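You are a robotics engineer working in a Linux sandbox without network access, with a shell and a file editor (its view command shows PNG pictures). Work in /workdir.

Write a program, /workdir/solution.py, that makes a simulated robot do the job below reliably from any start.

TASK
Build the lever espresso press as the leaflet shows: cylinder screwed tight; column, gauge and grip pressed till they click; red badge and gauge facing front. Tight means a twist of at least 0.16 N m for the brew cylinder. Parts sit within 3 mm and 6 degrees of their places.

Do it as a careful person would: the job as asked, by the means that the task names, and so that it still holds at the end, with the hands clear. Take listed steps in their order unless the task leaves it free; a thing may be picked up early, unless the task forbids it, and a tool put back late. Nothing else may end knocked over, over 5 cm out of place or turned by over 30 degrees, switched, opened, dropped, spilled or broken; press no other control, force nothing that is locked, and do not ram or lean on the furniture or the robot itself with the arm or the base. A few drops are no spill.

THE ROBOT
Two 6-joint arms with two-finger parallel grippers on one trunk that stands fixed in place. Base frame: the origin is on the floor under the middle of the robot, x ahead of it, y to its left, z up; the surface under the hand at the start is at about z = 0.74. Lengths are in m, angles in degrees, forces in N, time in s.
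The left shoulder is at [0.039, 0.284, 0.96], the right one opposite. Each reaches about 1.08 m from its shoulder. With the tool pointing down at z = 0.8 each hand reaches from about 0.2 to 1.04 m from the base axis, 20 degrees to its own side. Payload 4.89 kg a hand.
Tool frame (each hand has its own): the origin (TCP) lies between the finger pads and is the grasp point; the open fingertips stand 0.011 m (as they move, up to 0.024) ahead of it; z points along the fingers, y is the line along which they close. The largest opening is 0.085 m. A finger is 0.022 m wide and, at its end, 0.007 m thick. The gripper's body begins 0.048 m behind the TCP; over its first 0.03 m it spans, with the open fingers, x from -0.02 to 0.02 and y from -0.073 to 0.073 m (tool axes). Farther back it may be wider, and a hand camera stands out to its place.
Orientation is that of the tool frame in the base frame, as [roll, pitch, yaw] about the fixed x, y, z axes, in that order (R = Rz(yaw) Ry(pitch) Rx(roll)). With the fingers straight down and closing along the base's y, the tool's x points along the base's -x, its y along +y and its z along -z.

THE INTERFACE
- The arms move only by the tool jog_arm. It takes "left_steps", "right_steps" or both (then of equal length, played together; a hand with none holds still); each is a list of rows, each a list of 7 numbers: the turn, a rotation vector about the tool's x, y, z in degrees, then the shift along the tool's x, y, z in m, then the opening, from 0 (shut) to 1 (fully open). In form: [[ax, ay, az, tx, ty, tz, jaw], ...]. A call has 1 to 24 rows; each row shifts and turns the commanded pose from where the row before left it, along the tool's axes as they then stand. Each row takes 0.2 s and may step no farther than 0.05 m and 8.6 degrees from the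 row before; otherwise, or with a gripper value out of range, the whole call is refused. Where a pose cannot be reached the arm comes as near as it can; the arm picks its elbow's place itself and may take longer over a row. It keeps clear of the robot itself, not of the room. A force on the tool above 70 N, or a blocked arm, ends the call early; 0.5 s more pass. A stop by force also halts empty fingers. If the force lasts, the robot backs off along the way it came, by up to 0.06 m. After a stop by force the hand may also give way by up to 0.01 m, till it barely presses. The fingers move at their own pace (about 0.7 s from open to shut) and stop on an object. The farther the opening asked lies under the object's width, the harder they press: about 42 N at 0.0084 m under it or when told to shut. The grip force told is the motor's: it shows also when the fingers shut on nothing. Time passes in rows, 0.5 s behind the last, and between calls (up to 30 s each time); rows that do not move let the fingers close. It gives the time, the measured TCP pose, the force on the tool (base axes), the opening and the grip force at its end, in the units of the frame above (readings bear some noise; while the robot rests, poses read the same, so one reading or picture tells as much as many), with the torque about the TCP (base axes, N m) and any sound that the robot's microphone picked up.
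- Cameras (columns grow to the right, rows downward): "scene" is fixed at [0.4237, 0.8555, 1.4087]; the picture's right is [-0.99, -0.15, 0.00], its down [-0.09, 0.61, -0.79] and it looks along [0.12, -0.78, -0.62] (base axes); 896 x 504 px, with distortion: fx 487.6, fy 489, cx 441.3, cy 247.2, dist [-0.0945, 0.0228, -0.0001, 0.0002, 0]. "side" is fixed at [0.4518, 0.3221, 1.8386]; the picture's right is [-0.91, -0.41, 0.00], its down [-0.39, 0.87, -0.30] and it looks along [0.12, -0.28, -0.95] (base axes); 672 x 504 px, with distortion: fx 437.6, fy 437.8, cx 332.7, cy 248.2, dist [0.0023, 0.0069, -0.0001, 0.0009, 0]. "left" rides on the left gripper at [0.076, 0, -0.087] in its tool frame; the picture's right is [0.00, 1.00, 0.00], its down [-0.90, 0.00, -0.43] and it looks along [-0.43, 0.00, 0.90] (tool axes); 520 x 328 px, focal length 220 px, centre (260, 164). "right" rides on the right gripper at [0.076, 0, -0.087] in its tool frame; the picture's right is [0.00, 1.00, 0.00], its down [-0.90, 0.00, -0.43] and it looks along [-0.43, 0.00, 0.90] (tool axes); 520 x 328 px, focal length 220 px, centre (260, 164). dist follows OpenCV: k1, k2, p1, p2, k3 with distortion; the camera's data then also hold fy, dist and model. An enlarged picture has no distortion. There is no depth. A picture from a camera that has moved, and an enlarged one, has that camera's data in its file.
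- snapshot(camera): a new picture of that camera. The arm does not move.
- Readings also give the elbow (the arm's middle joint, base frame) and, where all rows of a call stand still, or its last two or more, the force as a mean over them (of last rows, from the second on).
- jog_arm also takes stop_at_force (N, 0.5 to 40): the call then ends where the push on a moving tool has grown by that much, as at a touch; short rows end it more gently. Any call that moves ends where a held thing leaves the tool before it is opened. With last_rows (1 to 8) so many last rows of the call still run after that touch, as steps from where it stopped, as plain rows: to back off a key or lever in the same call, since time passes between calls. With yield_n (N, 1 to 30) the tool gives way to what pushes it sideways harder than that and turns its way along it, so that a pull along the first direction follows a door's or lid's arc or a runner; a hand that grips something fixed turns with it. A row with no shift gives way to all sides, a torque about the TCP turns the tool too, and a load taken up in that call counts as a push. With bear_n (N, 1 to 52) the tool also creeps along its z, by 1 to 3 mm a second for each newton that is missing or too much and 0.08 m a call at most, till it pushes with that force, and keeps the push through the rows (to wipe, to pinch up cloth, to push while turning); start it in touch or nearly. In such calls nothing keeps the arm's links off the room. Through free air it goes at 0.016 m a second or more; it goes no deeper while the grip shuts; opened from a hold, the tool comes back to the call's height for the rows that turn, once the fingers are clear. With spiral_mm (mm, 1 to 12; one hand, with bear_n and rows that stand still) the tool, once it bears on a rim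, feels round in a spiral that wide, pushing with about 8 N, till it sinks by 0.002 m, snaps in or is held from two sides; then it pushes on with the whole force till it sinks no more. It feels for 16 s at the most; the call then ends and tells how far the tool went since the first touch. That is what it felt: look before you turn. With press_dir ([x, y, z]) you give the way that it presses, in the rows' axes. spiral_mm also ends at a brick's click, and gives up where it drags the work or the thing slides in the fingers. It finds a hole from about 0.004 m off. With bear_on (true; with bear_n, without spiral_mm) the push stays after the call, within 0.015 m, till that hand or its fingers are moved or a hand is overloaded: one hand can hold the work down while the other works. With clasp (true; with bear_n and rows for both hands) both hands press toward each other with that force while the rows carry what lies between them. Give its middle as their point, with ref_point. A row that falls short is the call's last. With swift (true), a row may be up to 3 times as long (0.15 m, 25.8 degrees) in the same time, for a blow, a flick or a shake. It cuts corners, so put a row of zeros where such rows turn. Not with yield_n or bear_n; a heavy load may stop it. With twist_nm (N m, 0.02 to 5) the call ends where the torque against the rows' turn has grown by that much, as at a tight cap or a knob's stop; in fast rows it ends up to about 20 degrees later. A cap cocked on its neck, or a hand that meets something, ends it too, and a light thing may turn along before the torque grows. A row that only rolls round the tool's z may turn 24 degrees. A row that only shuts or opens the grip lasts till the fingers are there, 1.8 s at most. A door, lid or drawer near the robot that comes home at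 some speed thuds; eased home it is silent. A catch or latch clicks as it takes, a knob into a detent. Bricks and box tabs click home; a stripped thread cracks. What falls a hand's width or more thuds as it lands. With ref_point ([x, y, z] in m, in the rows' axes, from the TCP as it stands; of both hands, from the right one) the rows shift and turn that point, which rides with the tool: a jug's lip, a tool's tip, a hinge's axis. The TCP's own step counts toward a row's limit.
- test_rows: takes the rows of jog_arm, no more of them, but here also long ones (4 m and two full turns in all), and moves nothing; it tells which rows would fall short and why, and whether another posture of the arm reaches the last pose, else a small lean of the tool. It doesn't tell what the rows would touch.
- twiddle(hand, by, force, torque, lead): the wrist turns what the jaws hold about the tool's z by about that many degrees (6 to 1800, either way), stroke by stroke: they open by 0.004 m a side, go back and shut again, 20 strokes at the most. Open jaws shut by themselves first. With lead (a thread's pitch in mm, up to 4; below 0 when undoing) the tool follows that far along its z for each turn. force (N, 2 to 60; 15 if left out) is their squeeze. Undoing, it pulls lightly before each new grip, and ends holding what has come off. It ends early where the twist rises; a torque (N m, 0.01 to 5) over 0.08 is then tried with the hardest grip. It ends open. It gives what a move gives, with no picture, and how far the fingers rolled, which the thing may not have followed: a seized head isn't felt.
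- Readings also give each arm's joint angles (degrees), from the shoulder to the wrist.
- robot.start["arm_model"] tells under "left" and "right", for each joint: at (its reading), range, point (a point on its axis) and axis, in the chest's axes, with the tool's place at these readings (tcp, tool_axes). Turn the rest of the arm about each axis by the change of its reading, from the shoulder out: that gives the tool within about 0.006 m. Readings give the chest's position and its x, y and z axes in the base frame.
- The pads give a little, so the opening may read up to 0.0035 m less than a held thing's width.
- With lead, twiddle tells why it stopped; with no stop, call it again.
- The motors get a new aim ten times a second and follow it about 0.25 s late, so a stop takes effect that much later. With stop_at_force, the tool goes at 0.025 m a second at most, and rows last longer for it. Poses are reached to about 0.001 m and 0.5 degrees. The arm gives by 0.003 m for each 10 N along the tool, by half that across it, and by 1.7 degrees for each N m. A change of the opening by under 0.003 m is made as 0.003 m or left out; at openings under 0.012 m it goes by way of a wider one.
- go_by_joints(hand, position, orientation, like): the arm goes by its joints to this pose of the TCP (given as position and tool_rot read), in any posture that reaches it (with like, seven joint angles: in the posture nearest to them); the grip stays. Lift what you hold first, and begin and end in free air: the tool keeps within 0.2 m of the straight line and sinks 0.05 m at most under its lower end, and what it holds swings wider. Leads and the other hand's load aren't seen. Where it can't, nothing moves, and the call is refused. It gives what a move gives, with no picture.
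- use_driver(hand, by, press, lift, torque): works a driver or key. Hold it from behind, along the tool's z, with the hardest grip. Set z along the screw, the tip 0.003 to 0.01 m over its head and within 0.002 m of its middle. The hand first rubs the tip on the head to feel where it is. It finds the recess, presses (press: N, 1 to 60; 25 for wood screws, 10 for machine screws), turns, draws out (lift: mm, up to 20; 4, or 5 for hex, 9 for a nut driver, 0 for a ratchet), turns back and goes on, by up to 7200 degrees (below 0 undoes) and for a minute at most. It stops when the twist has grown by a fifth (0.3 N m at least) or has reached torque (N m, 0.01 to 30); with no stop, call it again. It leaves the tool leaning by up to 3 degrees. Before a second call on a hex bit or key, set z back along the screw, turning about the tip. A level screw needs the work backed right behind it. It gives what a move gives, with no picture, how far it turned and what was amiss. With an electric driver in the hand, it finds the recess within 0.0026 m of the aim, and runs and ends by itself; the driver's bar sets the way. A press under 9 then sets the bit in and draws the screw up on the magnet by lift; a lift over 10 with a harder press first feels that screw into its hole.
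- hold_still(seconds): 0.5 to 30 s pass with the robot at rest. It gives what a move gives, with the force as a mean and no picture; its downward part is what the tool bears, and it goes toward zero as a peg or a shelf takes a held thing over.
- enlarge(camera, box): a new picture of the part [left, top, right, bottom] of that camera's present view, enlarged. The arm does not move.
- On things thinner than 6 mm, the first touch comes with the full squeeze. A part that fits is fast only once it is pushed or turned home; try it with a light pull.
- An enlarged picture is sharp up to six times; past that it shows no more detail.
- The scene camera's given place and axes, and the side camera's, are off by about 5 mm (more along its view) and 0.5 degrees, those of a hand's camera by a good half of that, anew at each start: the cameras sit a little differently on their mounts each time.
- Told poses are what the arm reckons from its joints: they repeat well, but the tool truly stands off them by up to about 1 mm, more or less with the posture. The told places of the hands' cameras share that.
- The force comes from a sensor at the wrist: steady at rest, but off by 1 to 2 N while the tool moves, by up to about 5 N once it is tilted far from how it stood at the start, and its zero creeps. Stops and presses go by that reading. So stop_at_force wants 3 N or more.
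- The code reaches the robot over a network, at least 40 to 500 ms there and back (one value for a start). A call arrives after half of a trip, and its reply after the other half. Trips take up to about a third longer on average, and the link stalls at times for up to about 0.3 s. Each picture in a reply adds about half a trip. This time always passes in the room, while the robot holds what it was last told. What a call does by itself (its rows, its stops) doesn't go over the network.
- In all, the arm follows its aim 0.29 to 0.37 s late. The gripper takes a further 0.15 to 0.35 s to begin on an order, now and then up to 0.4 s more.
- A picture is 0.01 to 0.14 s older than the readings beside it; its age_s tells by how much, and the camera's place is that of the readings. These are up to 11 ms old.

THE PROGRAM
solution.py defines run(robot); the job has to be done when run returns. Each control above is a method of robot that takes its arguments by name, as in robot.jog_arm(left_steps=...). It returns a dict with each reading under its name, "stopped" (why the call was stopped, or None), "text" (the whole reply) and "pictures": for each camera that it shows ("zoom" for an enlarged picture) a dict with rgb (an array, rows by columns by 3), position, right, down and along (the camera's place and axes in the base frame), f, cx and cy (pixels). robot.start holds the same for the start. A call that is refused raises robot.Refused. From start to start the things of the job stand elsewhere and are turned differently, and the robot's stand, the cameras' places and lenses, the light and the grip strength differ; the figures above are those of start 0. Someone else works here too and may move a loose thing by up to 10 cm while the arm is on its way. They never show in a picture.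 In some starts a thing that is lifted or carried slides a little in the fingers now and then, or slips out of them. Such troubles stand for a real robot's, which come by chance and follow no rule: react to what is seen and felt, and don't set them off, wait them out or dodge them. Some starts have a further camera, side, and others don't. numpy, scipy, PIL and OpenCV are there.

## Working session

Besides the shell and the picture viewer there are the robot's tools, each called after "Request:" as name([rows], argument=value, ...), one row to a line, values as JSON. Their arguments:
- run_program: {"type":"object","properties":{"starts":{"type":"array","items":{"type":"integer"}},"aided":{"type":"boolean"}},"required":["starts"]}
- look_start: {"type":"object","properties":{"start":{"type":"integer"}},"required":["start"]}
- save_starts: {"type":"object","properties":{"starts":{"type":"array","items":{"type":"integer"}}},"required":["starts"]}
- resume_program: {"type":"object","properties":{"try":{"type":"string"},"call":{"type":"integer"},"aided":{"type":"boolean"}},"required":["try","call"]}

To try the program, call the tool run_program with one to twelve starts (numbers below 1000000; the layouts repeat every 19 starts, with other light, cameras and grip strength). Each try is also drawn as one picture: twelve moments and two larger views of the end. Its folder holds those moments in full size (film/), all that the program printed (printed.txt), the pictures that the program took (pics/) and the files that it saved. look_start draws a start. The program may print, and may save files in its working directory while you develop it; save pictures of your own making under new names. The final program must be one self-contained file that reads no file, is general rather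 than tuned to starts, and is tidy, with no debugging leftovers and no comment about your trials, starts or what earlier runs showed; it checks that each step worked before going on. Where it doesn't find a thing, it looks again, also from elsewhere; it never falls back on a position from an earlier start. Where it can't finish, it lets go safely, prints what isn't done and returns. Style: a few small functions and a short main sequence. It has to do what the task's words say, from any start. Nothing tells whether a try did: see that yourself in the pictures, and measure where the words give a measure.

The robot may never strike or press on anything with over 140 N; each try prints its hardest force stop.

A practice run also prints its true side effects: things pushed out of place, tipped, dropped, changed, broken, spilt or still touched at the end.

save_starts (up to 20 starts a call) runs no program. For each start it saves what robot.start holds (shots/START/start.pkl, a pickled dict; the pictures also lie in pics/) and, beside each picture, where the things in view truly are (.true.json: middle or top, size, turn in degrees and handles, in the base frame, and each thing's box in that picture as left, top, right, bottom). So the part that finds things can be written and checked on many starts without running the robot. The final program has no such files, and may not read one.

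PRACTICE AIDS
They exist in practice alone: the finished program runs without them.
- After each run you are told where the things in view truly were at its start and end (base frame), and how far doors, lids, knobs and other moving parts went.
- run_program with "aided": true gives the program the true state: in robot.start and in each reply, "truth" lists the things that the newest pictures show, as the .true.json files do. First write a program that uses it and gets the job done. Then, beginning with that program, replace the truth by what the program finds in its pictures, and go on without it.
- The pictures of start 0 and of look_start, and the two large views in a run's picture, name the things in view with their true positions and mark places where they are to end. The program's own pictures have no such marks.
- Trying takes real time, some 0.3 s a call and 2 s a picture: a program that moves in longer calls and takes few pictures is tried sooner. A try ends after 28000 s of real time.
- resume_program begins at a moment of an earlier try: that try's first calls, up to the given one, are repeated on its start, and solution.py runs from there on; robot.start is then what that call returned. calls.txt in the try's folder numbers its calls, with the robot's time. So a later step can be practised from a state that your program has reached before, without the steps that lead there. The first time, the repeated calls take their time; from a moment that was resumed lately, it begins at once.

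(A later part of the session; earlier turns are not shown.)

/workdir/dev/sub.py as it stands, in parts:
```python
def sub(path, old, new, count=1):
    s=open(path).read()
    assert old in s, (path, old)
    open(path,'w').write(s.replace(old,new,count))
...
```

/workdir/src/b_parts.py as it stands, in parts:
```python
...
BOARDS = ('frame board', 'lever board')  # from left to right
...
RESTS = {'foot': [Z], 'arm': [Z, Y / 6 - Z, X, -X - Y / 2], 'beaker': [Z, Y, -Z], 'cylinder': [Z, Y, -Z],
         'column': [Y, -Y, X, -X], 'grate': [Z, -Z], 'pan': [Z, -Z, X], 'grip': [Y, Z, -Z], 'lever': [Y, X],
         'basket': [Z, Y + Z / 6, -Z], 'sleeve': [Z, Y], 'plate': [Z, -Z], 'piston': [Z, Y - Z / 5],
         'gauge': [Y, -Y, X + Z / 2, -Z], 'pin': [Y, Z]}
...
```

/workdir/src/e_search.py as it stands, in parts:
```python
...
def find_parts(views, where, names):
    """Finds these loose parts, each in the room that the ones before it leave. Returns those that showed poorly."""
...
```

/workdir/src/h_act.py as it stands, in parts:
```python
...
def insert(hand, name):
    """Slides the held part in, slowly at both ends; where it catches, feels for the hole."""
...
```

```bash
cd /workdir && cat src/f_plan.py
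```

```text
# ---------------------------------------------------------------- how each part is held and where it goes

# The part that it sits on, its pose there and the way that it goes in (its own axes); then, in mm before its place:
# where it meets the rim, where it counts as slid in and where the fingers let go; how far before the rim it is lined up.
Seat = namedtuple('Seat', 'on pose way depth short drop hover', defaults=(2, 0, 20))
SEATS = {
    'pan': Seat('foot', shift(0, -17.5, 18), -Z, 5),
    'grate': Seat('pan', shift(0, 0, 11), -Z, 5, 3.2, 2),
    'beaker': Seat('grate', shift(0, 0, 9), -Z, 0, hover=8),
    'column': Seat('foot', shift(0, 57.5, 18), -Z, 32, 5),
    'arm': Seat('column', shift(0, -75, 94), -Z, 116),
    'basket': Seat('arm', shift(0, 0, -8), -Z, 22, 7, 5),
    'plate': Seat('basket', shift(0, 0, 26), -Z, 5, 3.2, 2),
    'cylinder': Seat('arm', shift(0, 0, 14.5), -Z, 12, 6),
    'sleeve': Seat('cylinder', shift(0, 0, 17), -Z, 39),
    'piston': Seat('cylinder', shift(0, 0, 13.3), -Z, 42.5, 4),
    'gauge': Seat('arm', shift(56, 0, 12), -Z, 8, 4),
    'lever': Seat('column', shift(z=197.3) @ turn(X, 91.6) @ shift(z=-9.5), unit(-Y - 0.07 * Z), 22),
    'pin': Seat('column', shift(30.8, 0, 197.1) @ turn(Y, -90), Z, 28),
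    'grip': Seat('lever', shift(0, 0, 118.2), -Z, 40, 7),
}
ORDER = ['foot', *SEATS]
# A point between the pads (mm), the closing axis, the width there, how far the fingertips reach past the point,
# the turns of the fingers about the closing axis away from the part's -z (degrees), and a cost.
AROUND, SLIGHT, SIDEWAYS = range(-180, 180, 15), (0, -15, 15), range(0, 91, 15)
FLATWISE = [side * a for side in (-1, 1) for a in range(60, 121, 15)]
HOLDS = {
    'foot': [((0, 57.5, 36), Y, 42.4, 13, SLIGHT, 0), ((0, 57.5, 36), X, 46.4, 13, SLIGHT, 0.5)],
    'pan': [((0, y, 11), X, 56, 4, SLIGHT, abs(y) / 40) for y in (0, -15, 15)] + [((0, 0, 11), Y, 80, 4, SLIGHT, 2)],
    'grate': [((0, y, 7), X, 56, past, SLIGHT, abs(y) / 40 + 3.5 - past) for y in (0, -19, 19, -28, 28) for past in (3.5, 2)]
             + [((x, 0, 7), Y, 79.7, 3, SLIGHT, 2) for x in (0, -15, 15)],
    'beaker': [((0, 0, 37), X, 51.5, 11, SIDEWAYS, 0)],
    'column': [((0, 0, 115), axis, width, 10, AROUND, 0) for axis, width in ((X, 30), (Y, 26))]
              + [((0, 0, z), X, 30, 10, range(-120, 121, 15), abs(z - 100) / 100) for z in (60, 140, 172)]
              + [((0, 0, 172), Y, 26, 10, range(-45, 46, 15), 0.7)],
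    'arm': [((0, 75 + 8 * s, 26), X, 42.3, 7, (-30 * s, -45 * s, -60 * s), 0) for s in (-1, 1)]
           + [((0, 75, 26), X, 42.3, 7, SLIGHT, 1)]
           + [((0, 0, 12), np.array([0.755, s * 0.656, 0]), 65, 9, SLIGHT, 8) for s in (-1, 1)],
    'basket': [((0, 0, 27), X, 49.4, 3.5, (0, 15), 0), ((0, 0, 25), X, 49.4, 6, SIDEWAYS[2:], 0)],
    'plate': [((0, 0, 7), X, 47.2, past, (0, 15, 30), 3.5 - past) for past in (3.5, 2)],
    'cylinder': [((0, 0, 42), X, 51.2, 12, SIDEWAYS, 0)],
    'sleeve': [((0, 0, 18), X, 59, 10, SIDEWAYS, 0)],
    'piston': [((0, 0, 54), X, 14.8, 9, SIDEWAYS, 0), ((0, 0, 30), X, 14.8, 7, range(60, 121, 15), 0)],
    'gauge': [((0, 0, 38), turn(Y, a)[:3, 0], 40.2, past, FLATWISE, abs(a) / 60 + (6 - past) / 8)
              for a in (0, -20, 20, -40, 40) for past in (6, -2)] + [((0, 0, 40), Y, 18, 10, range(-30, 31, 15), 0)],
    'lever': [((0, 0, z), X, 11.6, 5, (-90, -105, -75), abs(z - 58) / 100) for z in (58, 108)],
    'pin': [((0, 0, 3.5), X, 17.7, past, (90,), 3.5 - past) for past in (3.5, 2)],
    'grip': [((0, 0, 40), X, 25.8, 7, (90, 75, 105), 0)],
}
# Holds for a part that has come to lie wrong side up or hard by something; mostly the other hand then takes over.
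ANYWAY, OVERHEAD = range(0, 181, 15), range(120, 241, 15)
SPARE_HOLDS = {
    'pan': [((0, y, z), X, 56, 2, range(-180, 180, 30), 0) for y in (0, -28, 28) for z in (5, 11)]
           + [((x, 0, z), Y, 80, 2, range(-180, 180, 30), 1) for x in (-15, 15) for z in (5, 11)],
    'grate': [((0, y, 1), X, 48.2, past, OVERHEAD, 2.5 - past) for y in (0, -24, 24) for past in (2.5, 0)]
             + [((0, y, 7), X, 56, 1, (-30, 30), 0) for y in (-28, 28)] + [((0, 0, 1), Y, 71, 2.5, (180,), 1)],
    'beaker': [((0, 0, 26), X, 52, 6, ANYWAY, 0), ((12, 0, 25), Z, 50.3, 4, (0,), 1)],
    'column': [((0, 0, z), axis, width, past, AROUND, 0) for z, past in ((25, 8), (165, 8), (115, 2))
               for axis, width in ((X, 30), (Y, 26))],
    'arm': [((0, 75, 10), X, 42.3, 7, OVERHEAD, 0), ((0, 75, 25), Y, 38.4, 7, AROUND, 0),
            ((0, 75, 17), Z, 34, 7, AROUND, 1)],
    'basket': [((0, 0, 10), X, 41.2, 6, ANYWAY, 0), ((12, 0, 15.5), Z, 31, 4, (0,), 1)],
    'plate': [((0, 0, 1), X, 33.4, past, OVERHEAD[:5], 2.5 - past) for past in (2.5, 0)],
    'cylinder': [((0, 0, 9), X, 57.4, 6, ANYWAY, 0), ((16, 0, 28), Z, 56, 4, (0,), 1)],
    'sleeve': [((0, 0, 15), X, 59, 4, ANYWAY, 0), ((20, 0, 15), Z, 30, 4, (0,), 1)],
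    'piston': [((0, 0, 6.5), X, 38.2, 4, ANYWAY, 0), ((0, 0, 54), X, 14.8, 2, ANYWAY, 0),
               ((0, 0, 32.5), Z, 65, 3, (0,), 1)],
    'gauge': [((0, 0, 38), turn(Y, a)[:3, 0], 40.2, 0, range(-135, 136, 45), 0) for a in (0, -30, 30, -55, 55)]
             + [((0, 0, 38), Y, 18, 4, AROUND, 0)],
    'lever': [((0, 0, z), axis, width, 2, range(45, 136, 15), 0) for z in (15, 58, 105)
              for axis, width in ((X, 11.6), (Y, 19.2))],
    'pin': [((0, 0, 8), X, 17.7, 3, ANYWAY, 0), ((0, 0, 33), X, 6, 3, ANYWAY[:9], 0), ((0, 0, 21.7), Z, 43.4, 3, (0,), 1)],
    'grip': [((0, 0, z), X, 25.8, 4, ANYWAY, 0) for z in (14, 62)] + [((0, 0, 39.7), Z, 79.4, 5, (0,), 1)],
}
SPREAD = 10  # mm by which the fingers open wider than a part


class Hold:
    """The tool's pose in a part's frame, and the opening (mm)."""

    def __init__(self, T, width, cost=0):
        self.pose, self.width, self.cost = T, width, cost


@lru_cache(None)
def holds(name):
    """The holds at which only the pads touch a part."""
    found = []
    for table, extra in ((HOLDS, 0), (SPARE_HOLDS, 8)):
        for point, closing, width, past, turns, cost in table.get(name, ()):
            hand, straight = gripper(round(width + 4)), -X if closing is Z else unit(closing * closing[2] - Z)
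            for degrees, sign in product(turns, (1, -1)):
                z = apply(turn(closing, degrees), straight)
                G = frame((point + z * (past - fingertip(width))) * MM, sign * closing, z)
                if distances(apply(inv(G), SHAPES[name].hull), hand.frames, hand.sizes).min() > 1.2 * MM:
                    found.append(Hold(G, width, cost + extra))
    return found


def seat_of(where, name):
    return where[SEATS[name].on] @ SEATS[name].pose


def short_of(seat, name, distance):
    """A part's pose this far (mm) before its seat."""
    return seat @ shift(*-SEATS[name].way * distance)


def hovering(seat, name):
    return short_of(seat, name, SEATS[name].depth + SEATS[name].hover)


def middle_of(where, name):
    return apply(where[name], SHAPES[name].middle)


def loose_parts(where, but=None):
    return [name for name in ORDER if name not in (*where.built, but)]


def nearest_seat(where, name):
    """The seat of a part, turned about its own axis as the part is, as far as that makes no difference."""
    seat, T = seat_of(where, name), where[name]
    if name in ROUND:
        return frame(seat[:3, 3], T[:3, 1], seat[:3, 2])
    return min((seat @ S for S in symmetries(name)), key=lambda P: gap(P, T)[1])


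def left_to_go(where, name):
    """How far (mm) a part still is from its seat, along the way that it goes in."""
    return apply(inv(where[name]), nearest_seat(where, name)[:3, 3]) @ SEATS[name].way / MM


def in_place(where, name, short=0, slack=1):
    """Whether a part sits in its place, or at most this far (mm) before it."""
    if name == 'foot':
        distance, degrees = gap(where[name], foot_place(where))
        return distance < 0.02 and degrees < 5
    seat = short_of(seat_of(where, name), name, np.clip(left_to_go(where, name), 0, short))
    distance, degrees = offset(name, where[name], seat)
    return distance < 2.5 * MM * slack and degrees < 4.5 * slack


def mouth(where, name):
    """The point where a part meets its seat."""
    lead = {'arm': (0, 60, 0), 'lever': (0, -9, 25), 'pin': (0, 0, 44)}.get(name, (0, 0, 0))
    return apply(short_of(seat_of(where, name), name, SEATS[name].depth), np.array(lead) * MM)


def landing(where, name):
    """Where a part is likely to be once it has fallen."""
    if name in SEATS and norm((where[name] - seat_of(where, name))[:2, 3]) < 0.01:
        return nearest_seat(where, name)
    return pose(Z * (BOARD - apply(where[name], SHAPES[name].hull)[:, 2].min())) @ where[name]


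def strain(side, tool):
    """The cost of a posture: upright, near and with the wrist unwound is best."""
    wrist, corners, ok = solve_arm(side, tool)
    lean, stretch = angle(tool[:3, 2], -Z), norm(corners[-1] - corners[0])
    return (lean / 50) ** 2 + (wrist[3] / 5) ** 2 + 5 * max(stretch - 0.7, 0) if ok and lean < 95 else np.inf


class Site:
    """A place where one hand takes a part from or puts it into; tells the best way for each hold."""

    def __init__(self, hand, name, T, seated=False):
        self.side, self.name, self.T, self.seated = hand.side, name, T, seated
        self.least = -1.5 if seated and hand.held else 0.3  # mm of room; a measured grasp gets the benefit of the doubt
        things = {other: P for other, P in hand.where.items() if other != name}
        self.blocks = blocks_of(things)
        floors = self.blocks[1][:, :2].min(1) > 0.12
        self.loose = (self.blocks[0] - floors[:, None, None] * (shift(z=4) - np.eye(4)), self.blocks[1])
        self.ways, self.best = lru_cache(None)(self.ways), lru_cache(None)(self.best)

    def ways(self, hold):
        """The tool's poses that have the part here in this hold, with their costs, the cheapest first."""
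        tools = [self.T @ S @ hold.pose for S in symmetries(self.name)]
        return sorted(((strain(self.side, T) + hold.cost / 2, T) for T in tools), key=lambda way: way[0])

    def crowding(self, tool, width):
        stations = [(tool @ shift(z=-back), min(width + SPREAD, 85)) for back in (0, 15, 40)]
        if self.seated:
            stations.append((hovering(self.T, self.name) @ inv(self.T) @ tool, width))
        if clearance(self.side, tool, width, self.blocks) < self.least * MM:
            return np.inf
        room = min(clearance(self.side, T, jaw, self.loose) for T, jaw in stations) / MM
        return max(6 - room, 0) ** 2 * (0.02 if self.seated else 0.08) if room > self.least else np.inf

    def best(self, hold):
        """The cost and the tool's pose of the best way that is free."""
        return cheapest(self.ways(hold), lambda tool: self.crowding(tool, hold.width))


def meeting(giver, name, a, b):
    """The cost, and the tools' poses, of passing a part from hold a of this hand to hold b of the other."""
    own = gripper(round(a.width + SPREAD))
    blocks, hull = (a.pose @ own.frames, own.sizes), gripper(round(b.width + SPREAD)).hull
    room, grasp = max(((least_distance(apply(S @ b.pose, hull), blocks), S @ b.pose) for S in symmetries(name, 4)),
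                      key=lambda option: option[0])
    if room < 2.5 * MM:
        return np.inf, None
    wrists = [apply(G, -0.24 * Z) for G in (a.pose, grasp)]
    across, middle = unit(wrists[0] - wrists[1]) * giver.side, (a.pose + grasp)[:3, 3] / 2
    up = sum(wrists) / 2 - middle + a.pose[:3, 0] * MM
    pair, front = inv(frame(middle, across, up - across * (up @ across))), giver.where['table'][0, 3] - 0.4
    options = []
    for x, y, z, yaw, pitch in product((0, 0.1), (0.2, 0.05, -0.1), (0.85, 0.93, 1.03), (0, -30, 30), (0, -30)):
        T = pose((max(front + 0.1, 0.45) + x, y, z)) @ turn(Z, yaw) @ turn(Y, pitch) @ pair
        options.append((strain(giver.side, T @ a.pose) + strain(-giver.side, T @ grasp) + 3 * (z - 0.85), T))
    things = blocks_of({other: P for other, P in giver.where.items() if other != name})
    load = [apply(inv(a.pose), SHAPES[name].hull)]

    def hindrance(T):
        free = (clearance(giver.side, T @ a.pose, a.width, things, load) > 0.03
                and clearance(-giver.side, T @ grasp, b.width, things) > 0.03
                and all(clearance(-giver.side, T @ grasp @ shift(z=-back), b.width,
                                  arm_blocks(giver.side, T @ a.pose, a.width)) > 2 * MM for back in (0, 45)))
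        return 0 if free else np.inf
    cost, T = cheapest(options, hindrance)
    return cost / 4 + 0.02 * max(10 - room / MM, 0) ** 2, None if T is None else (T @ a.pose, T @ grasp)


# One hand's share in moving a part: its hold, and the tool's poses where it takes the part and where it leaves it.
Leg = namedtuple('Leg', 'hand hold start end')


def plan(hands, name, goal, seated, start=None):
    """The legs of the easiest way to move a part: by one hand, else passed from hand to hand. None if there is none.

    Without a start, the part is taken as it lies or is held now.
    """
    target, passes = {hand: Site(hand, name, goal, seated) for hand in hands}, {}
    source = {hand: Site(hand, name, hand.where[name] if start is None else start) for hand in hands}
    held = [(hand, Hold(inv(hand.grasp), hand.width)) for hand in hands if hand.held and start is None]
    options = []
    for giver, a in held or product(hands, holds(name)):
        for taker, b in [(giver, a), *product([giver.other], holds(name))]:
            least = (0 if held else source[giver].ways(a)[0][0]) + target[taker].ways(b)[0][0]
            options.append((least + 4 * (taker is not giver), (giver, a, taker, b)))

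    def surcharge(option):
        giver, a, taker, b = option
        cost = 0 if held else source[giver].best(a)[0] - source[giver].ways(a)[0][0]
        if cost < np.inf:
            cost += target[taker].best(b)[0] - target[taker].ways(b)[0][0]
        if cost < np.inf and giver is not taker:
            extra, passes[option] = meeting(giver, name, a, b) if len(passes) < 400 else (np.inf, None)
            cost += extra
        return cost
    option = cheapest(options, surcharge)[1]
    if not option:
        return None
    giver, a, taker, b = option
    first, last = giver.tool if held else source[giver].best(a)[1], target[taker].best(b)[1]
    if giver is taker:
        return [Leg(giver, a, first, last)]
    return [Leg(giver, a, first, passes[option][0]), Leg(taker, b, passes[option][1], last)]


def drop_off(where, name):
    """Where the fingers are to let go of a part."""
    return short_of(seat_of(where, name), name, SEATS[name].drop) if name in SEATS else foot_place(where)


def foot_place(where):
    """A free place between the boards where the foot's front faces the robot."""
    front, y = where['table'][0, 3] - 0.4, np.mean([where[board][1, 3] for board in BOARDS])
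    x = np.clip(0.55, front + 0.12, front + 0.25)
    blocks = blocks_of({name: T for name, T in where.items() if name not in ('foot', 'table')})
    options = [(np.hypot(dx, 2 * dy), pose((x + dx, y + dy, TABLE)) @ turn(Z, -90))
               for dx, dy in product(np.arange(front + 0.11 - x, 0.3, 0.015), np.arange(-0.06, 0.061, 0.015))]

    def crowding(T):
        room = least_distance(apply(T, SHAPES['foot'].hull), blocks)
        return 5 * max(0.04 - room, 0) if room > 5 * MM else 10 - room
    return cheapest(options, crowding)[1]


def free_places(where, name):
    """Poses in which a part would lie flat on the table or a board, with room round it; the handiest first."""
    shape, middle = SHAPES[name], middle_of(where, name)
    edges = np.vstack([apply(T, SHAPES[other].points) for other, T in where.items() if other in SHAPES and other != name])
    spots = apply(where['table'], np.mgrid[-0.45:0.45:0.02, -0.4 + shape.radius + 0.04:0.1:0.02, :1].reshape(3, -1).T)
    room = KDTree(edges[:, :2]).query(spots[:, :2])[0] - shape.radius
    costs = (norm(spots - middle, axis=1) + np.abs(spots[:, 0] - 0.55) + 2 * np.maximum(np.abs(spots[:, 1]) - 0.25, 0)
             + 10 * np.maximum(0.05 - room, 0) + 99 * (room < 0.008) + 99 * (np.abs(spots[:, 1] - where['foot'][1, 3]) < 0.11))
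    now = max(RESTS[name], key=lambda axis: where[name][2, :3] @ unit(axis))
    for _ in range(3):
        spot = spots[costs.argmin()]
        costs += 99 * (norm(spots - spot, axis=1) < 0.12)
        on_board = any((np.abs(apply(inv(where[board]), spot)[:2]) < (0.13, 0.14)).all() for board in BOARDS)
        for up in RESTS[name][:1] + [now] * (now is not RESTS[name][0]):
            for yaw in [0] if name in ROUND and not up[:2].any() else range(0, 360, 45):
                yield pose(spot * (1, 1, 0)) @ turn(Z, yaw) @ resting(name, up, BOARD if on_board else TABLE)


def room_between(where, points, name):
    return distances(points, where[name] @ SHAPES[name].frames, SHAPES[name].sizes).min()


def in_the_way(where, name):
    """The loose parts that would be lifted along with this one, or that lie where it is to go."""
    poses = [shift(z=h) @ where[name] for h in (8, 16, 24)] + [drop_off(where, name)]
    points = np.vstack([apply(T, SHAPES[name].hull) for T in poses])
    return [other for other in loose_parts(where, name) if room_between(where, points, other) < -3 * MM]
```

```bash
cd /workdir && cat src/h_act.py src/i_main.py
```

```text
# ---------------------------------------------------------------- handling

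def close_in(hand, name, hold, tool, helpers=()):
    """Comes up to a part, looks at it once more and takes hold of it."""
    where = hand.where
    hand.set_jaw(hold.width + SPREAD)
    hand.go(tool @ shift(z=-40), still=2)
    before, views = where[name], [shoot(h, tool[:3, 3], 0.045) for h in (hand, *helpers)]
    share = fit(views, where, [[name]], (4, 2, 1), (1, 1, 1, 1.5, 1.5, 1.5))[0][0]
    LOG(f'pre-grasp {share:.2f}', views, [name], before)  #D
    if share < 0.4 or back_to_front(views, where, name):
        where[name] = before
        raise Trouble(f'the {name} is not where it was')
    tool = where[name] @ inv(before) @ tool
    hand.slide(tool @ shift(z=-32))
    if not hand.slide(tool, step=0.006, stop_at_force=6, still=1)['stopped']:
        hand.settle(tool, 0.6 * MM)
    elif gap(hand.tool, tool)[0] > 3 * MM:
        raise Trouble(f'the fingers met something on their way to the {name}')
    else:  #D
        LOG(f'touched {gap(hand.tool, tool)}')  #D
    hand.set_jaw(0)
    LOG(f'width {hand.width:.1f} of {hold.width} force {hand.force}')  #D
    if not -4.5 < hand.width - hold.width < 2:
        raise Trouble(f'the fingers missed the {name}')
    hand.held, hand.grasp, hand.girth = name, inv(tool) @ where[name], hand.width


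def lift(hand):
    """Draws the held part off its seat if it is there, else raises it off the table."""
    where, name, seat = hand.where, hand.held, SEATS.get(hand.held)
    if seat and seat.on in where.built and in_place(where, name, seat.depth + seat.hover, 4):
        way = seat_of(where, name)[:3, :3] @ seat.way
        hand.slide(pose(way * (left_to_go(where, name) - seat.depth - seat.hover) * MM) @ hand.tool, step=0.005)
    elif apply(where[name], SHAPES[name].hull)[:, 2].min() < BOARD + 0.03:
        hand.slide(shift(z=30) @ hand.tool, step=0.01)


def let_go(hand):
    """Opens the fingers, if they are shut on anything, and draws back."""
    hand.held = None
    if hand.jaw == 0 and hand.width > 2:
        hand.set_jaw(hand.width + SPREAD + 2)
    hand.slide(hand.tool @ shift(z=-40), step=0.015)


def fetch(legs, name):
    """Picks a part up, and passes it on where the plan says so. Returns the last leg."""
    LOG('plan ' + ' '.join(f'{l.hand.name}({angle((l.hand.tool if l.start is None else l.start)[:3,2],-Z):.0f},{angle(l.end[:3,2],-Z):.0f})' for l in legs))  #D
    hand, hold, start, end = legs[0]
    hand.other.park()
    if not hand.held:
        close_in(hand, name, hold, start)
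        lift(hand)
    for leg in legs[1:]:
        hand.go(end)
        close_in(leg.hand, name, leg.hold, leg.start, [hand])
        let_go(hand)
        hand.park()
    return legs[-1]


def set_down(leg):
    leg.hand.go(shift(z=15) @ leg.end)
    leg.hand.slide(shift(z=-6) @ leg.end, step=0.005, stop_at_force=12 if leg.hand.held == 'foot' else 5)
    let_go(leg.hand)


def find(hands, name):
    """Brings what is known of a part up to date, whether it lies loose or is held; any other part is put down."""
    for hand in hands:
        if hand.held == name:
            return regard(hand)
        if hand.held:
            clear_away(hands, hand.held)
    locate(hands, name)


def put_aside(hands, name, onward=False):
    """Lays a part on a free place; with `onward`, on one from which it can be taken to its seat."""
    where = hands[0].where
    for place in free_places(where, name):
        legs = plan(hands, name, shift(z=3) @ place, False)
        if legs and (not onward or plan(hands, name, drop_off(where, name), name in SEATS, place)):
            set_down(fetch(legs, name))
            return True
    return False


def clear_away(hands, name):
    find(hands, name)
    if not put_aside(hands, name):
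        raise Trouble(f'the {name} is in the way')


def take(hands, name):
    """Gets a part into a hand, held so that it can go to its place. Makes room first where that is needed."""
    where = hands[0].where
    for _ in range(4):
        if legs := plan(hands, name, drop_off(where, name), name in SEATS):
            return fetch(legs, name)
        if not put_aside(hands, name, onward=True):
            points = apply(where[name], SHAPES[name].hull)
            room, neighbour = min([(room_between(where, points, other), other) for other in loose_parts(where, name)],
                                  default=(1, None))
            if room > 0.04:
                break
            clear_away(hands, neighbour)
        find(hands, name)
    raise Trouble(f'no way to handle the {name}')


def draw_back(hands):
    """Gets the hands, and what they hold, out of touch with other things."""
    for hand in sorted(hands, key=lambda hand: bool(hand.held)):
        with suppress(Trouble):
            if hand.held and not hand.where.fast:
                lift(hand)
            elif hand.jaw < hand.width - 2 or -0.5 < clearance(hand.side, hand.tool, hand.width, hand.obstacles()) < 0.012:
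                let_go(hand)


# ---------------------------------------------------------------- putting parts in

def line_up(hand, name, end):
    """Brings the held part just before its seat, by what both cameras show of the two."""
    where, seat, watcher = hand.where, SEATS[name], hand.other
    hand.go(hovering(short_of(end @ hand.grasp, name, -seat.drop), name) @ inv(hand.grasp), still=2)
    reserved = [arm_blocks(hand.side, end @ shift(z=-back), hand.width) for back in (0, 40)]
    stand(watcher, mouth(where, name), 0.05, 0.24, (70, 58), reserved=reserved)
    for reaches in ((6, 3, 1.5, 0.8), (2, 1, 0.6), (2, 1, 0.6)):
        views = [shoot(hand, mouth(where, name), 0.06), shoot(watcher, mouth(where, name), 0.045)]
        if not fit_both(views, where, name, reaches):
            raise Trouble(f'the {name} or its seat is not where it should be')
        hand.grasp = inv(hand.tool) @ where[name]
        end = short_of(nearest_seat(where, name), name, seat.drop) @ inv(hand.grasp)
        if clearance(hand.side, end, hand.width, hand.obstacles()) < -1.5 * MM:
            raise Trouble(f'the {name} has slid too far in the fingers')
        goal = short_of(nearest_seat(where, name), name, seat.depth + 4) @ inv(hand.grasp)
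        done = gap(hand.tool, goal)[0] < 2 * MM
        hand.slide(goal, step=0.01, still=2)
        hand.settle(goal)
        if done:
            return


def insert(hand, name):
    """Slides the held part in, slowly at both ends; where it catches, feels for the hole."""
    where, seat = hand.where, SEATS[name]
    way, end, caught = seat_of(where, name)[:3, :3] @ seat.way, seat.drop or -2, np.inf
    while True:
        for stop, step in ((max(seat.depth - 5, end), 1), (seat.short + 4, 4), (end, 1)):
            goal = pose(way * (left_to_go(where, name) - stop) * MM) @ hand.tool
            if left_to_go(where, name) > stop + 1 and hand.slide(goal, step * MM, stop_at_force=3 + step / 2, still=1)['stopped']:
                break
        LOG(f'advance left {left_to_go(where, name):.1f} {hand.force}')  #D
        before, caught = caught, left_to_go(where, name)
        if caught <= seat.short:
            return
        if caught > before - 1.5:
            if name == 'pin' and 12 < caught < 21:  # it is through the fork's cheek, so the lever lies amiss
                where.built.remove('lever')
            raise Trouble(f'the {name} did not go in')
        reply = hand.jog([], still=4, bear_n=5, spiral_mm=3, press_dir=(way @ hand.tool[:3, :3]).tolist())
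        LOG(f'spiral left {left_to_go(where, name):.1f} {hand.force}', text=reply)  #D


def bear_down(hand):
    """Presses downward, harder and harder, till it clicks."""
    for force in (15, 28, 40, 50):
        if not hand.where.fast:
            reply = hand.jog([], still=4, bear_n=force, press_dir=(-Z @ hand.tool[:3, :3]).tolist())
            LOG(f'bear {force} z {hand.tool[2, 3] / MM:.1f} force {hand.force}', text=reply)  #D


def easiest(hand, poses, jaw=0):
    """The easiest of these poses that are free for a hand."""
    blocks = hand.obstacles()
    tool = cheapest([(strain(hand.side, T), T) for T in poses],
                    lambda T: 0 if clearance(hand.side, T, jaw, blocks) > 1.5 * MM else np.inf)[1]
    if tool is None:
        raise Trouble(f'no room for the {hand.name} hand')
    return tool


def press_column(hand):
    """Presses on the fork with shut fingers."""
    hand.other.park()
    top = hand.where['column'] @ shift(z=210 + 4 + fingertip(0))
    tool = easiest(hand, [top @ turn(Z, a) @ DOWN for a in (0, 180)])
    hand.go(shift(z=15) @ tool)
    hand.set_jaw(0)
    hand.slide(tool, still=1)
    hand.settle(tool, 0.7 * MM)
    hand.slide(shift(z=-8) @ tool, step=0.004, stop_at_force=4)
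    bear_down(hand)
    let_go(hand)


def stroke(hand, middle, degrees, step, torque):
    """Takes the cylinder anew and turns it clockwise about the middle pose. Tells whether the twist rose so much."""
    start = middle @ turn(Z, -degrees / 2)
    hand.set_jaw(62)
    hand.slide(start, step=0.015, still=1)
    hand.settle(start, 0.6 * MM)
    hand.set_jaw(0)
    if abs(hand.width - 50) > 4:
        raise Trouble('the fingers missed the cylinder')
    m0 = hand.moment  #D
    reply = hand.jog([hand.tool @ turn(Z, a) for a in np.arange(step, degrees + 0.1, step)], bear_n=4, twist_nm=torque)
    LOG(f'stroke {gap(start, hand.tool)[1]:.0f} z {hand.tool[2, 3] / MM:.1f} force {hand.force} moment {m0} {hand.moment}', text=reply)  #D
    return 'torque' in (reply['stopped'] or '')


def screw(hand):
    """Turns the cylinder briskly till it meets its gasket, then slowly till it is tight."""
    hand.other.park()
    top = seat_of(hand.where, 'cylinder') @ shift(z=31 + fingertip(51))
    middle = easiest(hand, [top @ turn(Z, a) @ DOWN for a in (90, -90)], 62)
    hand.set_jaw(62)
    hand.go(middle @ shift(z=-40) @ turn(Z, -45))
    if not (any(stroke(hand, middle, 90, 5, 0.1) for _ in range(14))
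            and any(stroke(hand, middle, 36, 1.5, 0.25) for _ in range(4))):
        raise Trouble('the cylinder did not come tight')
    hand.where.fast = True
    let_go(hand)


def move_both(hands, shifts):
    """Shifts both hands at once (base frame, m)."""
    reply = hands[0].robot.jog_arm(**{hand.name + '_steps': hand.rows([pose(by) @ hand.tool], 1)
                                      for hand, by in zip(hands, shifts)})
    for hand in hands:
        hand.read(reply)


def braces(where):
    """The tool's poses with its shut fingertips just behind the column's top."""
    tips = where['column'] @ shift(0, 12.8 + 11 + 4, 190)
    return [tips @ turn(Y, roll) @ turn(X, -lean) @ turn(Z, spin) @ shift(z=fingertip(0)) @ DOWN
            for roll, lean, spin in product((0, -20, 20, -35, 35), (0, 10, 20, 30), (90, -90))]


def squeeze_grip(hand):
    """Presses the grip on till it clicks, while the other hand backs the column with its shut fingers."""
    where, other = hand.where, hand.other
    x, y, _ = apply(inv(where['column']), middle_of(where, 'grip'))
    straight = where['column'] @ turn(Z, np.degrees(np.arctan(x / y))) @ inv(where['column'])
    hand.slide(straight @ hand.tool, step=MM, still=1)
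    where['lever'] = straight @ where['lever']
    tool, way = easiest(other, braces(where)), -where['lever'][:3, 2]
    other.set_jaw(0)
    other.go(pose(way * 15 * MM) @ tool)
    other.slide(tool, still=1)
    other.slide(pose(-way * 6 * MM) @ tool, step=MM, stop_at_force=2)
    free = hand.force
    for _ in range(24):
        if not where.fast and (free - hand.force) @ way < 52:
            move_both((hand, other), (way * MM, -way * MM))
            LOG(f'squeeze left {left_to_go(where, "grip"):.1f} {hand.force} {other.force}')  #D
    move_both((hand, other), [h.force @ way * way * 0.15 * MM for h in (hand, other)])
    LOG(f'relax {hand.force} {other.force}')  #D
    other.slide(pose(way * 20 * MM) @ other.tool, step=0.005)


def sits_right(views, where, name):
    where[name] = nearest_seat(where, name)
    return fit_both(views, where, name, (5, 3, 1.5, 0.8)) and in_place(where, name)


def check(hand, name):
    """Looks whether the part that this hand has let go of sits in its place."""
    where = hand.where
    centre, radius = apply(seat_of(where, name), SHAPES[name].middle), SHAPES[name].radius + 0.02
    views = [shoot(hand, centre, radius), *look(hand.other, centre, radius, 1, 0.24, (70, 58, 45), name=name)]
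    if not sits_right(views, where, name):
        raise Trouble(f'the {name} does not sit right')
    if name == 'column':
        where[name] = seat_of(where, name)


def bring(hands, name):
    """Takes a part and puts it into its place."""
    leg = take(hands, name)
    hand = leg.hand
    if name == 'foot':
        set_down(leg)
        return locate(hands, name)
    line_up(hand, name, leg.end)
    insert(hand, name)
    if name == 'lever':  # against the back of the fork, where the holes meet
        hand.slide(pose(hand.where[name][:3, 2] * -4 * MM) @ hand.tool, step=0.5 * MM, stop_at_force=2.5, still=1)
        LOG(f'backed {apply(inv(seat_of(hand.where, name)), hand.where[name][:3, 3]) / MM} {hand.force}')  #D
    if name == 'gauge':
        bear_down(hand)
    if name == 'grip':
        squeeze_grip(hand)
    let_go(hand)


def assemble(hands, name):
    """Does what is left to do of one step of the leaflet, and makes sure of it."""
    where = hands[0].where
    find(hands, name)
    if not where.fast:
        for other in in_the_way(where, name):
            clear_away(hands, other)
            find(hands, name)
        there = name not in ('gauge', 'lever', 'grip') and in_place(where, name, {'column': 5, 'cylinder': 6}.get(name, 0))
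        if not there or any(hand.held for hand in hands):
            bring(hands, name)
    hand = min(hands, key=lambda hand: norm(hand.tool[:3, 3] - middle_of(where, name)))
    if name in ('column', 'cylinder') and not where.fast:
        (press_column if name == 'column' else screw)(hand)
    if name in ('column', 'gauge', 'grip') and not where.fast:
        raise Trouble(f'the {name} has not clicked')
    if name != 'foot':
        check(hand, name)
    where.built.append(name)
    where.fast = False


# ---------------------------------------------------------------- the job

def build_up_to(hands, last, tries=8):
    """Does the steps that are open up to this one. After trouble it begins anew from what is seen then."""
    where = hands[0].where
    for attempt in range(tries):
        try:
            if attempt:
                draw_back(hands)
            if attempt and where.built:
                locate_press(hands)
            for name in ORDER[:ORDER.index(last) + 1]:
                if name not in where.built:
                    assemble(hands, name)
            return
        except Trouble as trouble:
            print(f'Trouble: {trouble}.')
    raise Trouble(f'gave up after {tries} tries')


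def review_beaker(hands):
    """Looks again at the beaker, which only stands there, and opens its step anew if it has been knocked."""
    where = hands[0].where
    views = views_of(hands, middle_of(where, 'beaker'), 0.06, 2, 0.24, (70, 58), 'beaker')
    if views and not sits_right(views, where, 'beaker'):
        where.built.remove('beaker')


def clear_off(hands):
    """Puts down what is still held, and takes the hands away."""
    draw_back(hands)
    for hand in hands:
        with suppress(Trouble):
            if hand.held and not put_aside(hands, hand.held):
                hand.slide(pose(Z * (TABLE - hand.tool[2, 3])) @ hand.tool, step=0.01, stop_at_force=8)
                let_go(hand)
    for hand in hands:
        with suppress(Trouble):
            hand.park()


def run(robot):
    robot = Spy(robot)  #D
    where = Scene()
    hands = Hand(robot, 'left', where), Hand(robot, 'right', where)
    hands[0].other, hands[1].other = hands[::-1]
    try:
        if BLOB: resume(hands)  #D
        else:  #D
            explore(hands); report(hands)  #D
        #F explore(hands)
        for name in ORDER:
            if name == UNTIL: raise Trouble('until')  #D
            if name not in where.built: save(hands, name)  #D
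            build_up_to(hands, name)
        save(hands, 'review')  #D
        review_beaker(hands)
        build_up_to(hands, ORDER[-1])
        print('The press is built.')
    except (Trouble, robot.Refused) as trouble:
        if str(trouble) != 'until': traceback.print_exc()  #D
        print(f'Stopped: {trouble}. Not done: {", ".join(loose_parts(where)) or "the last look at the beaker"}.')
    except Exception: traceback.print_exc()  #D
    dump(robot)  #D
    clear_off(hands)
```

```bash
cd /workdir && cat dev/dbg.py dev/lib.py dev/det.py dev/stress.py dev/mk.sh dev/final.sh dev/tr.sh dev/sub.py dev/drops.py
```

```text
# ---- dev helpers
import pickle, time, os, traceback
np.set_printoptions(suppress=True,precision=2,linewidth=180)
TRUE={'foot':'press foot','pan':'drip pan','grate':'drip grate','beaker':'enamel beaker','column':'column','arm':'brew arm','basket':'press basket','plate':'shower plate','cylinder':'brew cylinder','sleeve':'heat sleeve','piston':'piston','gauge':'pressure gauge','lever':'lever','pin':'hinge pin','grip':'lever grip','frame board':'frame board','lever board':'lever board','leaflet':'press leaflet'}
NAME={v:k for k,v in TRUE.items()}
def from_truth(n,t):
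    R=turn(Z,t['yaw'])@turn(X,t['tilt'])
    return pose(np.array(t['centre'])-R[:3,:3]@SHAPES[n].middle,R[:3,:3])
class Spy:
    """records pictures + truth"""
    me=None
    def __init__(s,robot):
        s.robot=robot; s.start=robot.start; s.Refused=robot.Refused; s.truth={}; s.log=[]; s.state={}; s.tag='explore'; s.calls=0; s.scenes=[]; s.note(robot.start); Spy.me=s
    def note(s,r):
        for t in r.get('truth') or []:
            if t['name'] in NAME: s.truth[NAME[t['name']]]=t
        s.state.update({k:v for k,v in r.items() if k.startswith(('left_','right_','clock'))})
    def __getattr__(s,name):
        def call(**kw):
            s.calls+=1
            r=getattr(s.robot,name)(**kw); s.note(r)
            if name in('enlarge','snapshot'):
                s.log=s.log[-1:]; s.log.append(dict(tag=s.tag,hand=kw['camera'],picture=list(r['pictures'].values())[0],state=dict(s.state),truth={NAME[t['name']]:t for t in r.get('truth') or [] if t['name'] in NAME}))
            else:
                said=[l for l in r['text'].split('\n') if not l.startswith(('left_','right_','clock','chest')) and 'joints allow' not in l]
                if any(w in l for l in said for w in('sound','click','thud','crack','heard')): print(f'   [{s.calls}] SOUND',[l[:150] for l in said if 'heard' in l])
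            return r
        return call
def draw(view, where, names, scale=1, gamma=0.75):
    im = cv2.resize((255 * (view.rgb / 255.) ** gamma).astype(np.uint8), None, fx=scale, fy=scale, interpolation=cv2.INTER_CUBIC)
    if names:
        uv = (view.pixels(apply(inv(view.camera), visible_edges(view, where, names)[:, :3])) + 0.5) * scale - 0.5
        for u, v in uv:
            if abs(u) < 5000 and abs(v) < 5000: cv2.circle(im, (int(u * 16), int(v * 16)), 12, (255, 0, 255), -1, cv2.LINE_AA, 4)
    return im
def LOG(msg,views=(),names=(),before=None,text=None):
    s=Spy.me
    if s is None: return
    if views:
        where=views[0].hand.where; n=names[0]
        s.scenes.append(dict(tag=s.tag,msg=msg,call=s.calls,names=list(names),built=list(where.built),where=dict(where),truth=dict(s.truth),views=[dict(hand=v.hand.name,rgb=v.rgb,f=v.f,centre=v.centre,told=v.told,mount=v.hand.mount,grippers=[(g.width,T) for g,T in v.grippers],table_colour=v.hand.table_colour) for v in views]))
        if before is not None:
            D=inv(before)@where[n]
            msg+=f' moved {apply(D,SHAPES[n].middle)*1000-SHAPES[n].middle*1000} {Rotation.from_matrix(D[:3,:3]).as_rotvec(degrees=True)}'
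        if n in s.truth and s.log and n in s.log[-1]['truth']: msg+=f' vs truth {np.round((apply(where[n],SHAPES[n].middle)-s.truth[n]["centre"])*1000,1)} tilt {s.truth[n]["tilt"]}'
        cv2.imwrite(f'v{s.calls:04d}_{s.tag}_{msg.split()[0]}.jpg',np.hstack([draw(v,where,[m for m in names if m in where]) for v in views[:3]])[...,::-1])
    if text: msg+=' '+' | '.join(l.split('; the commanded')[0].replace('the force on the tool changed by as much as was asked','force') for l in text['text'].split('\n') if l and not l.startswith(('left_','right_','clock','chest')) and 'joints allow' not in l)[:200]
    print(f'[{s.calls}] {s.tag}: {msg}',flush=True)
def two_hands(robot):
    where=Scene()
    L,R=Hand(robot,'left',where),Hand(robot,'right',where); L.other,R.other=R,L
    return where,L,R
def replay(log):
    class Rb: start=log[0]['state']
    where,L,R=two_hands(Rb); views=[]
    for e in log:
        L.read(e['state']); R.read(e['state'])
        v=View(e['picture'],L if e['hand']=='left' else R); v.tag=e['tag']; v.truth=e['truth']; views.append(v)
    return where,L,R,views
KEEP=('jaw','mount','held','grasp','girth','table_colour','tool','width','force')
def save(hands,label):
    s=Spy.me; s.tag=label; pickle.dump((s.calls,dict(hands[0].where),[{k:getattr(h,k) for k in KEEP} for h in hands],s.state,s.truth),open(f'state_{label}.pkl','wb'))
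    print(f'[{s.calls}] == {label} clock {s.state["clock"]:.0f} cpu {time.process_time():.0f}',flush=True)
def resume(hands):
    import base64
    robot=Spy.me; calls,w,hs,state,truth=pickle.loads(base64.b64decode(BLOB)); robot.calls=calls; robot.state=dict(state); robot.truth=truth
    hands[0].where.update(w)
    for h,d in zip(hands,hs): h.__dict__.update(d)
    hands[0].where.built=ORDER[:ORDER.index(FROM)] if FROM in ORDER else list(ORDER)
    if 'SETUP' in globals(): SETUP(hands)
def report(hands):
    where=hands[0].where
    for n,t in Spy.me.truth.items():
        if n in SHAPES and norm(middle_of(where,n)[:2]-t['centre'][:2])>.012: print('WRONG',n,middle_of(where,n),t['centre'])
def dump(robot):
    for sc in robot.scenes:
        for v in sc['views']: v['rgb']=cv2.imencode('.png',v['rgb'])[1]
    pickle.dump(robot.scenes,open('scenes.pkl','wb')); robot.scenes=[]
    print(f'[{robot.calls}] == end clock {robot.state["clock"]:.0f} cpu {time.process_time():.0f}')
UNTIL=None
_g=gripper
@lru_cache(None)
def gripper(width):
    g=_g(width); g.width=width; return g
class Cam: pass
def scene_views(sc):
    out=[]; cams={}; W=Scene(); W.update(sc['where']); W.built=sc.get('built',ORDER[:ORDER.index(sc['tag'])] if sc['tag'] in ORDER else []); sc['where']=W
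    for d in sc['views']:
        c=cams.setdefault(d['hand'],Cam()); c.name=d['hand']; c.mount=d['mount']; c.table_colour=d['table_colour']; c.where=W; c.other=c; c.width=85; c.tool=np.eye(4)
        v=View(dict(rgb=d['rgb'] if d['rgb'].ndim==3 else cv2.imdecode(d['rgb'],1),f=d['f'],cx=d['centre'][0]+.5,cy=d['centre'][1]+.5,position=d['told'][:3,3],down=d['told'][:3,1],along=d['told'][:3,2]),c)
        v.grippers=[(gripper(w),T) for w,T in d['grippers']]; out.append(v)
    return out
import sys,glob,os
sys.path.insert(0,'dev')
from mont import mont
exec(''.join(open(f).read() for f in sorted(glob.glob('src/*.py')))+open('dev/dbg.py').read())
np.set_printoptions(suppress=True,precision=2,linewidth=180)
def raw(run):
    truth,log=pickle.load(open(f'{run}/data.pkl','rb'))
    where,L,R,views=replay(log)
    for h in(L,R): h.table_colour=np.median(np.log(np.vstack([v.rgb.reshape(-1,3)[::50] for v in views if v.hand is h and v.tag=='survey'])+4.),0).astype(np.float32)
    return truth,where,L,R,views
def load(run):
    truth,where,L,R,views=raw(run)
    w,L.mount,R.mount=pickle.load(open('dev/gt.pkl','rb'))[run]; where.update(w)
    return truth,where,L,R,views
num=lambda r:int(r.split('start')[1])
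RUNS=sorted([*glob.glob('runs/021_*'),*glob.glob('runs/022_*'),'runs/010_start1'],key=lambda r:num(r)%19)
def ortho(views,z=TABLE,low=(0.1,-0.85),high=(1.3,0.8),cell=0.003):
    size=np.rint(np.subtract(high,low)/cell).astype(int); acc=np.zeros((*size,4))
    cells=np.dstack([*(np.indices(size)*cell+np.array(low)[:,None,None]),np.full(size,z)])
    for v in views:
        uv=v.pixels(apply(inv(v.camera),cells)).astype(np.float32); m=v.inside(uv,5)[...,None]
        acc+=np.dstack([cv2.remap(v.rgb,uv,None,cv2.INTER_LINEAR),np.ones(size)])*m
    return (acc[...,:3]/np.maximum(acc[...,3:],1)).astype(np.uint8)[::-1,::-1]
def scene(run,call):
    """hands and views as they stood at the last logged scene up to this call"""
    sc=[s for s in pickle.load(open(f'runs/{run}/scenes.pkl','rb')) if s['call']<=call][-1]
    class Rb: start=pickle.load(open('shots/1/start.pkl','rb'))
    where,L,R=two_hands(Rb); where.update(sc['where']); where.built=sc.get('built',ORDER[:ORDER.index(sc['tag'])] if sc['tag'] in ORDER else []); d=sc['views'][-1]; h=L if d['hand']=='left' else R
    for hand,(w,T) in zip((h,h.other),d['grippers']): hand.tool,hand.width=T,w
    return sc,where,L,R
def rooms(hand,tool,jaw):
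    out={n:clearance(hand.side,tool,jaw,blocks_of({n:T})) for n,T in hand.where.items() if n!=hand.held}
    out['other']=clearance(hand.side,tool,jaw,arm_blocks(hand.other.side,hand.other.tool,hand.other.width))
    return ' '.join(f'{n}:{r*1000:.1f}' for n,r in sorted(out.items(),key=lambda a:a[1])[:3])
exec(open('dev/lib.py').read())
only=sys.argv[2:]
for run in RUNS[int(sys.argv[1])::2]:
    truth,gt,L,R,views=load(run); t0=time.time()
    sv=[v for v in views if v.tag=='survey']
    where={n:gt[n] for n in('table','leaflet','foot',*BOARDS)}
    find_parts(sv,where,list(RESTS)[1:]); out=[]; t1=time.time()
    for n in list(RESTS)[1:]:
        d,a=offset(n,where[n],gt[n])
        if d>.006 or a>20: out.append(f"{n}({d*1000:.0f},{a:.0f})")
    print(num(run),'survey:',*out,end=' '); out=[]
    for n in list(RESTS)[1:]:
        vs=[v for v in views if v.tag==n][:2]
        if not vs: continue
        where[n]=where[n] if offset(n,where[n],gt[n])[0]<0.03 else gt[n]@shift(5,5,5)@turn(Z,70); q=find_near(vs,where,n); d,a=offset(n,where[n],gt[n])
        right=max([r[0] for r in DEBUG if offset(n,r[1],gt[n])[1]<20],default=0); wrong=max([r[0] for r in DEBUG if offset(n,r[1],gt[n])[1]>40],default=0)
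        if d>.002 or a>5 or q[0]<.55 or right-wrong<.04: out.append(f"{n[:4]}{len(vs)} {q[0]*100:.0f}/{q[1]*100:.0f}{(right-wrong)*100:+.0f}"+(f" BAD({d*1000:.0f},{a:.0f})" if d>.002 or a>5 else ''))
    print('| close:',*out,flush=True)

# ---- dev: let each part fall once on its way, and tell where the search misses it
DROPS=set(ORDER[1:]); RNG=np.random.default_rng(int(time.time())); _go=Hand.go; _locate=locate
def _dropping(self,goal,still=0):
    name=self.held
    if name in DROPS and gap(self.tool,goal)[0]>0.08:
        DROPS.discard(name); way=self.route(goal)
        path=[T for a,b in zip(way,way[1:]) if not np.allclose(a,b) for T in line(self.side,a,b)]
        k=int(RNG.integers(0,max(1,min(len(path)-3,9)))); rows=self.rows(path[:k+4])
        for r in rows[k:]: r[6]=min(1,(self.width+12)/85)
        self.held=None; self.read(self.robot.jog_arm(**{self.name+'_steps':rows})); self.jaw=min(85,self.width)
        self.where[name]=self.tool@self.grasp; LOG(f'DROP row {k} of {len(path)} at {middle_of(self.where,name)}')
        self.where[name]=landing(self.where,name); raise Trouble(f'the {name} was let fall')
    return _go(self,goal,still)
Hand.go=_dropping
def locate(hands,name):
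    where=hands[0].where; t0=Spy.me.calls
    try: _locate(hands,name); ok=True
    except Trouble: ok=False
    t=Spy.me.truth.get(name); miss=norm(middle_of(where,name)-t['centre']) if t else 0
    if name not in DROPS and name!='foot': LOG(f'landed {t["centre"]} tilt {t["tilt"]} up {where[name][2,:3]} in foot frame {apply(inv(where["foot"]),t["centre"])*1000} miss {miss*1000:.0f} calls {Spy.me.calls-t0}')
    if not ok or miss>0.015:
        LOG(f'MISS found={ok}')
        if t['centre'][2]<0.7: raise SystemError('fell off')
        where[name]=pose(np.array(t['centre'])-middle_of(where,name))@where[name]
        if not inspect(hands,name): raise Trouble('not seen at its true place')
#!/bin/bash
# mk.sh [run label [until]]  -> dev solution.py (optionally with the state to resume from)
cd /workdir; cat src/*.py dev/dbg.py $EXTRA > solution.py
if [ -n "$1" ]; then python3 - "$1" "$2" "$3" <<'P'
import sys,base64,pickle
b=open(f'runs/{sys.argv[1]}/state_{sys.argv[2]}.pkl','rb').read()
open('solution.py','a').write(f"\nBLOB={base64.b64encode(b)!r}\nFROM={sys.argv[2]!r}\nUNTIL={sys.argv[3]!r}\n"); print('resume',sys.argv[1],'call',pickle.loads(b)[0])
P
else echo -e "\nBLOB=FROM=None" >> solution.py; fi
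#!/bin/bash
# the program without the development lines
cd /workdir; cat src/*.py | grep -v '  #D$' | sed 's/#F //' > solution.py; python3 -m pyflakes solution.py 2>/dev/null; python3 -c "import ast;ast.parse(open('solution.py').read())"; wc -l solution.py
#!/bin/bash
# the notable lines of runs
for d in "$@"; do echo "## $d"; grep -i "trouble\|LOST\|STOPPED [[]\|WRONG\|touched\|spiral\|DROP\|landed\|MISS\|doubtful\|thud\|crack\|wide\|regard\|Error\|== end\|plan.*(.*(" $d/printed.txt | grep -v "^  \|^<run" | sed 's/the [a-z]* tool went since the first touch//; s/| stopped in row . ([a-z]* hand): it sank.*/SANK/' | cut -c1-${W:-130} | head -${N:-40}; done
def sub(path, old, new, count=1):
    s=open(path).read()
    assert old in s, (path, old)
    open(path,'w').write(s.replace(old,new,count))
def between(path, a, b, new):
    s=open(path).read(); i=s.index(a); j=s.index(b,i) if b else len(s)
    open(path,'w').write(s[:i]+new+s[j:])
# planning for parts dropped at random along their way
exec(open('dev/lib.py').read())
seed=int(sys.argv[1]); rng=np.random.default_rng(seed); names=sys.argv[3:] or ORDER[1:]
GT=pickle.load(open('dev/gt.pkl','rb'))
class Rb: start=pickle.load(open('shots/1/start.pkl','rb'))
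say=lambda p:(''.join(f"{l.hand.name[0]}({angle(l.start[:3,2],-Z):.0f},{angle(l.end[:3,2],-Z):.0f})" for l in p) if p else 'NONE')
def dropped(name,rng):
    where,L,R=two_hands(Rb); where.update(GT[RUNS[rng.integers(19)]][0]); L.tool,R.tool=L.home,R.home
    for n in ORDER[:ORDER.index(name)]: where[n]=seat_of(where,n) if n!='foot' else foot_place(where)
    where.built=ORDER[:ORDER.index(name)]
    a,b=middle_of(where,name),apply(seat_of(where,name),SHAPES[name].middle)
    blocks=blocks_of({n:T for n,T in where.items() if n!=name})
    while True:
        k=rng.integers(len(RESTS[name])); p=a+(b-a)*rng.uniform(0.3,1)+rng.normal(0,.03,3)
        for h in(TABLE,BOARD,TABLE+.018):
            T=pose(p*(1,1,0))@turn(Z,rng.uniform(0,360))@resting(name,RESTS[name][k],h); hull=apply(T,SHAPES[name].hull)
            if least_distance(hull,blocks)>-.0005 and (h==TABLE or distances(np.array([[*p[:2],h]]),*blocks).min()<.001):
                where[name]=T; return where,L,R,k,h
if __name__=='__main__':
  for name in names:
    for i in range(int(sys.argv[2])):
        key=seed*1000+ORDER.index(name)*50+i
        where,L,R,k,h=dropped(name,np.random.default_rng(key)); t0=time.time(); goal=drop_off(where,name)
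        p=plan((L,R),name,goal,True); out=say(p)
        if not p:
            for P in free_places(where,name):
                b=plan((L,R),name,goal,True,P); a=b and plan((L,R),name,shift(z=3)@P,False)
                if a: out=f'via {say(a)} {say(b)}'; break
                if time.time()-t0>60: out='NONE (time)'; break
        print(name,key,RESTS[name][k].astype(int),f'h{(h-TABLE)*1000:.0f}',np.round(apply(inv(where['foot']),middle_of(where,name))[:2]*1000),out,f'{time.time()-t0:.0f}s',flush=True)
```

```bash
cd /workdir && export OMP_NUM_THREADS=1 OPENBLAS_NUM_THREADS=1 && python3 - <<'E'
import sys; sys.path.insert(0,'dev')
from sub import *
sub('dev/det.py',"""    where={n:gt[n] for n in('table','leaflet','foot',*BOARDS)}
    find_parts(sv,where,list(RESTS)[1:]); out=[]; t1=time.time()
""","""    where=gt; gt=dict(gt); where.clear(); where.update({n:gt[n] for n in('table','leaflet','foot',*BOARDS)})
    dbt=find_parts(sv,where,list(RESTS)[1:]); out=[f'doubt{dbt}' if dbt else '',f'{time.time()-t0:.0f}s']; t1=time.time()
""")
E
(timeout 560 python3 dev/det.py 0 > /tmp/d0.txt 2>&1 &  timeout 560 python3 dev/det.py 1 > /tmp/d1.txt 2>&1; wait); cat /tmp/d0.txt /tmp/d1.txt
```

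```text
19 survey: doubt['piston'] 48s | close:
21 survey:  35s | close: grip1 83/64+341 BAD(2,5)
23 survey: doubt['pin'] 39s | close:
25 survey:  33s gauge(8,52) | close:
27 survey: doubt['column'] 52s gauge(10,179) | close:
29 survey: doubt['cylinder', 'sleeve'] 43s | close:
1 survey:  31s | close: grip1 86/60+345 BAD(1,6) pin1 72/69+314 BAD(0,7)
22 survey:  39s piston(6,14) pin(7,14) | close:
24 survey: doubt['pan'] 39s piston(6,13) gauge(14,99) | close:
26 survey: doubt['sleeve'] 38s grate(12,180) | close:
28 survey: doubt['pan', 'piston'] 44s piston(30,88) | close:
11 survey:  34s piston(8,12) | close:
13 survey: doubt['piston'] 46s piston(165,112) | close:
```

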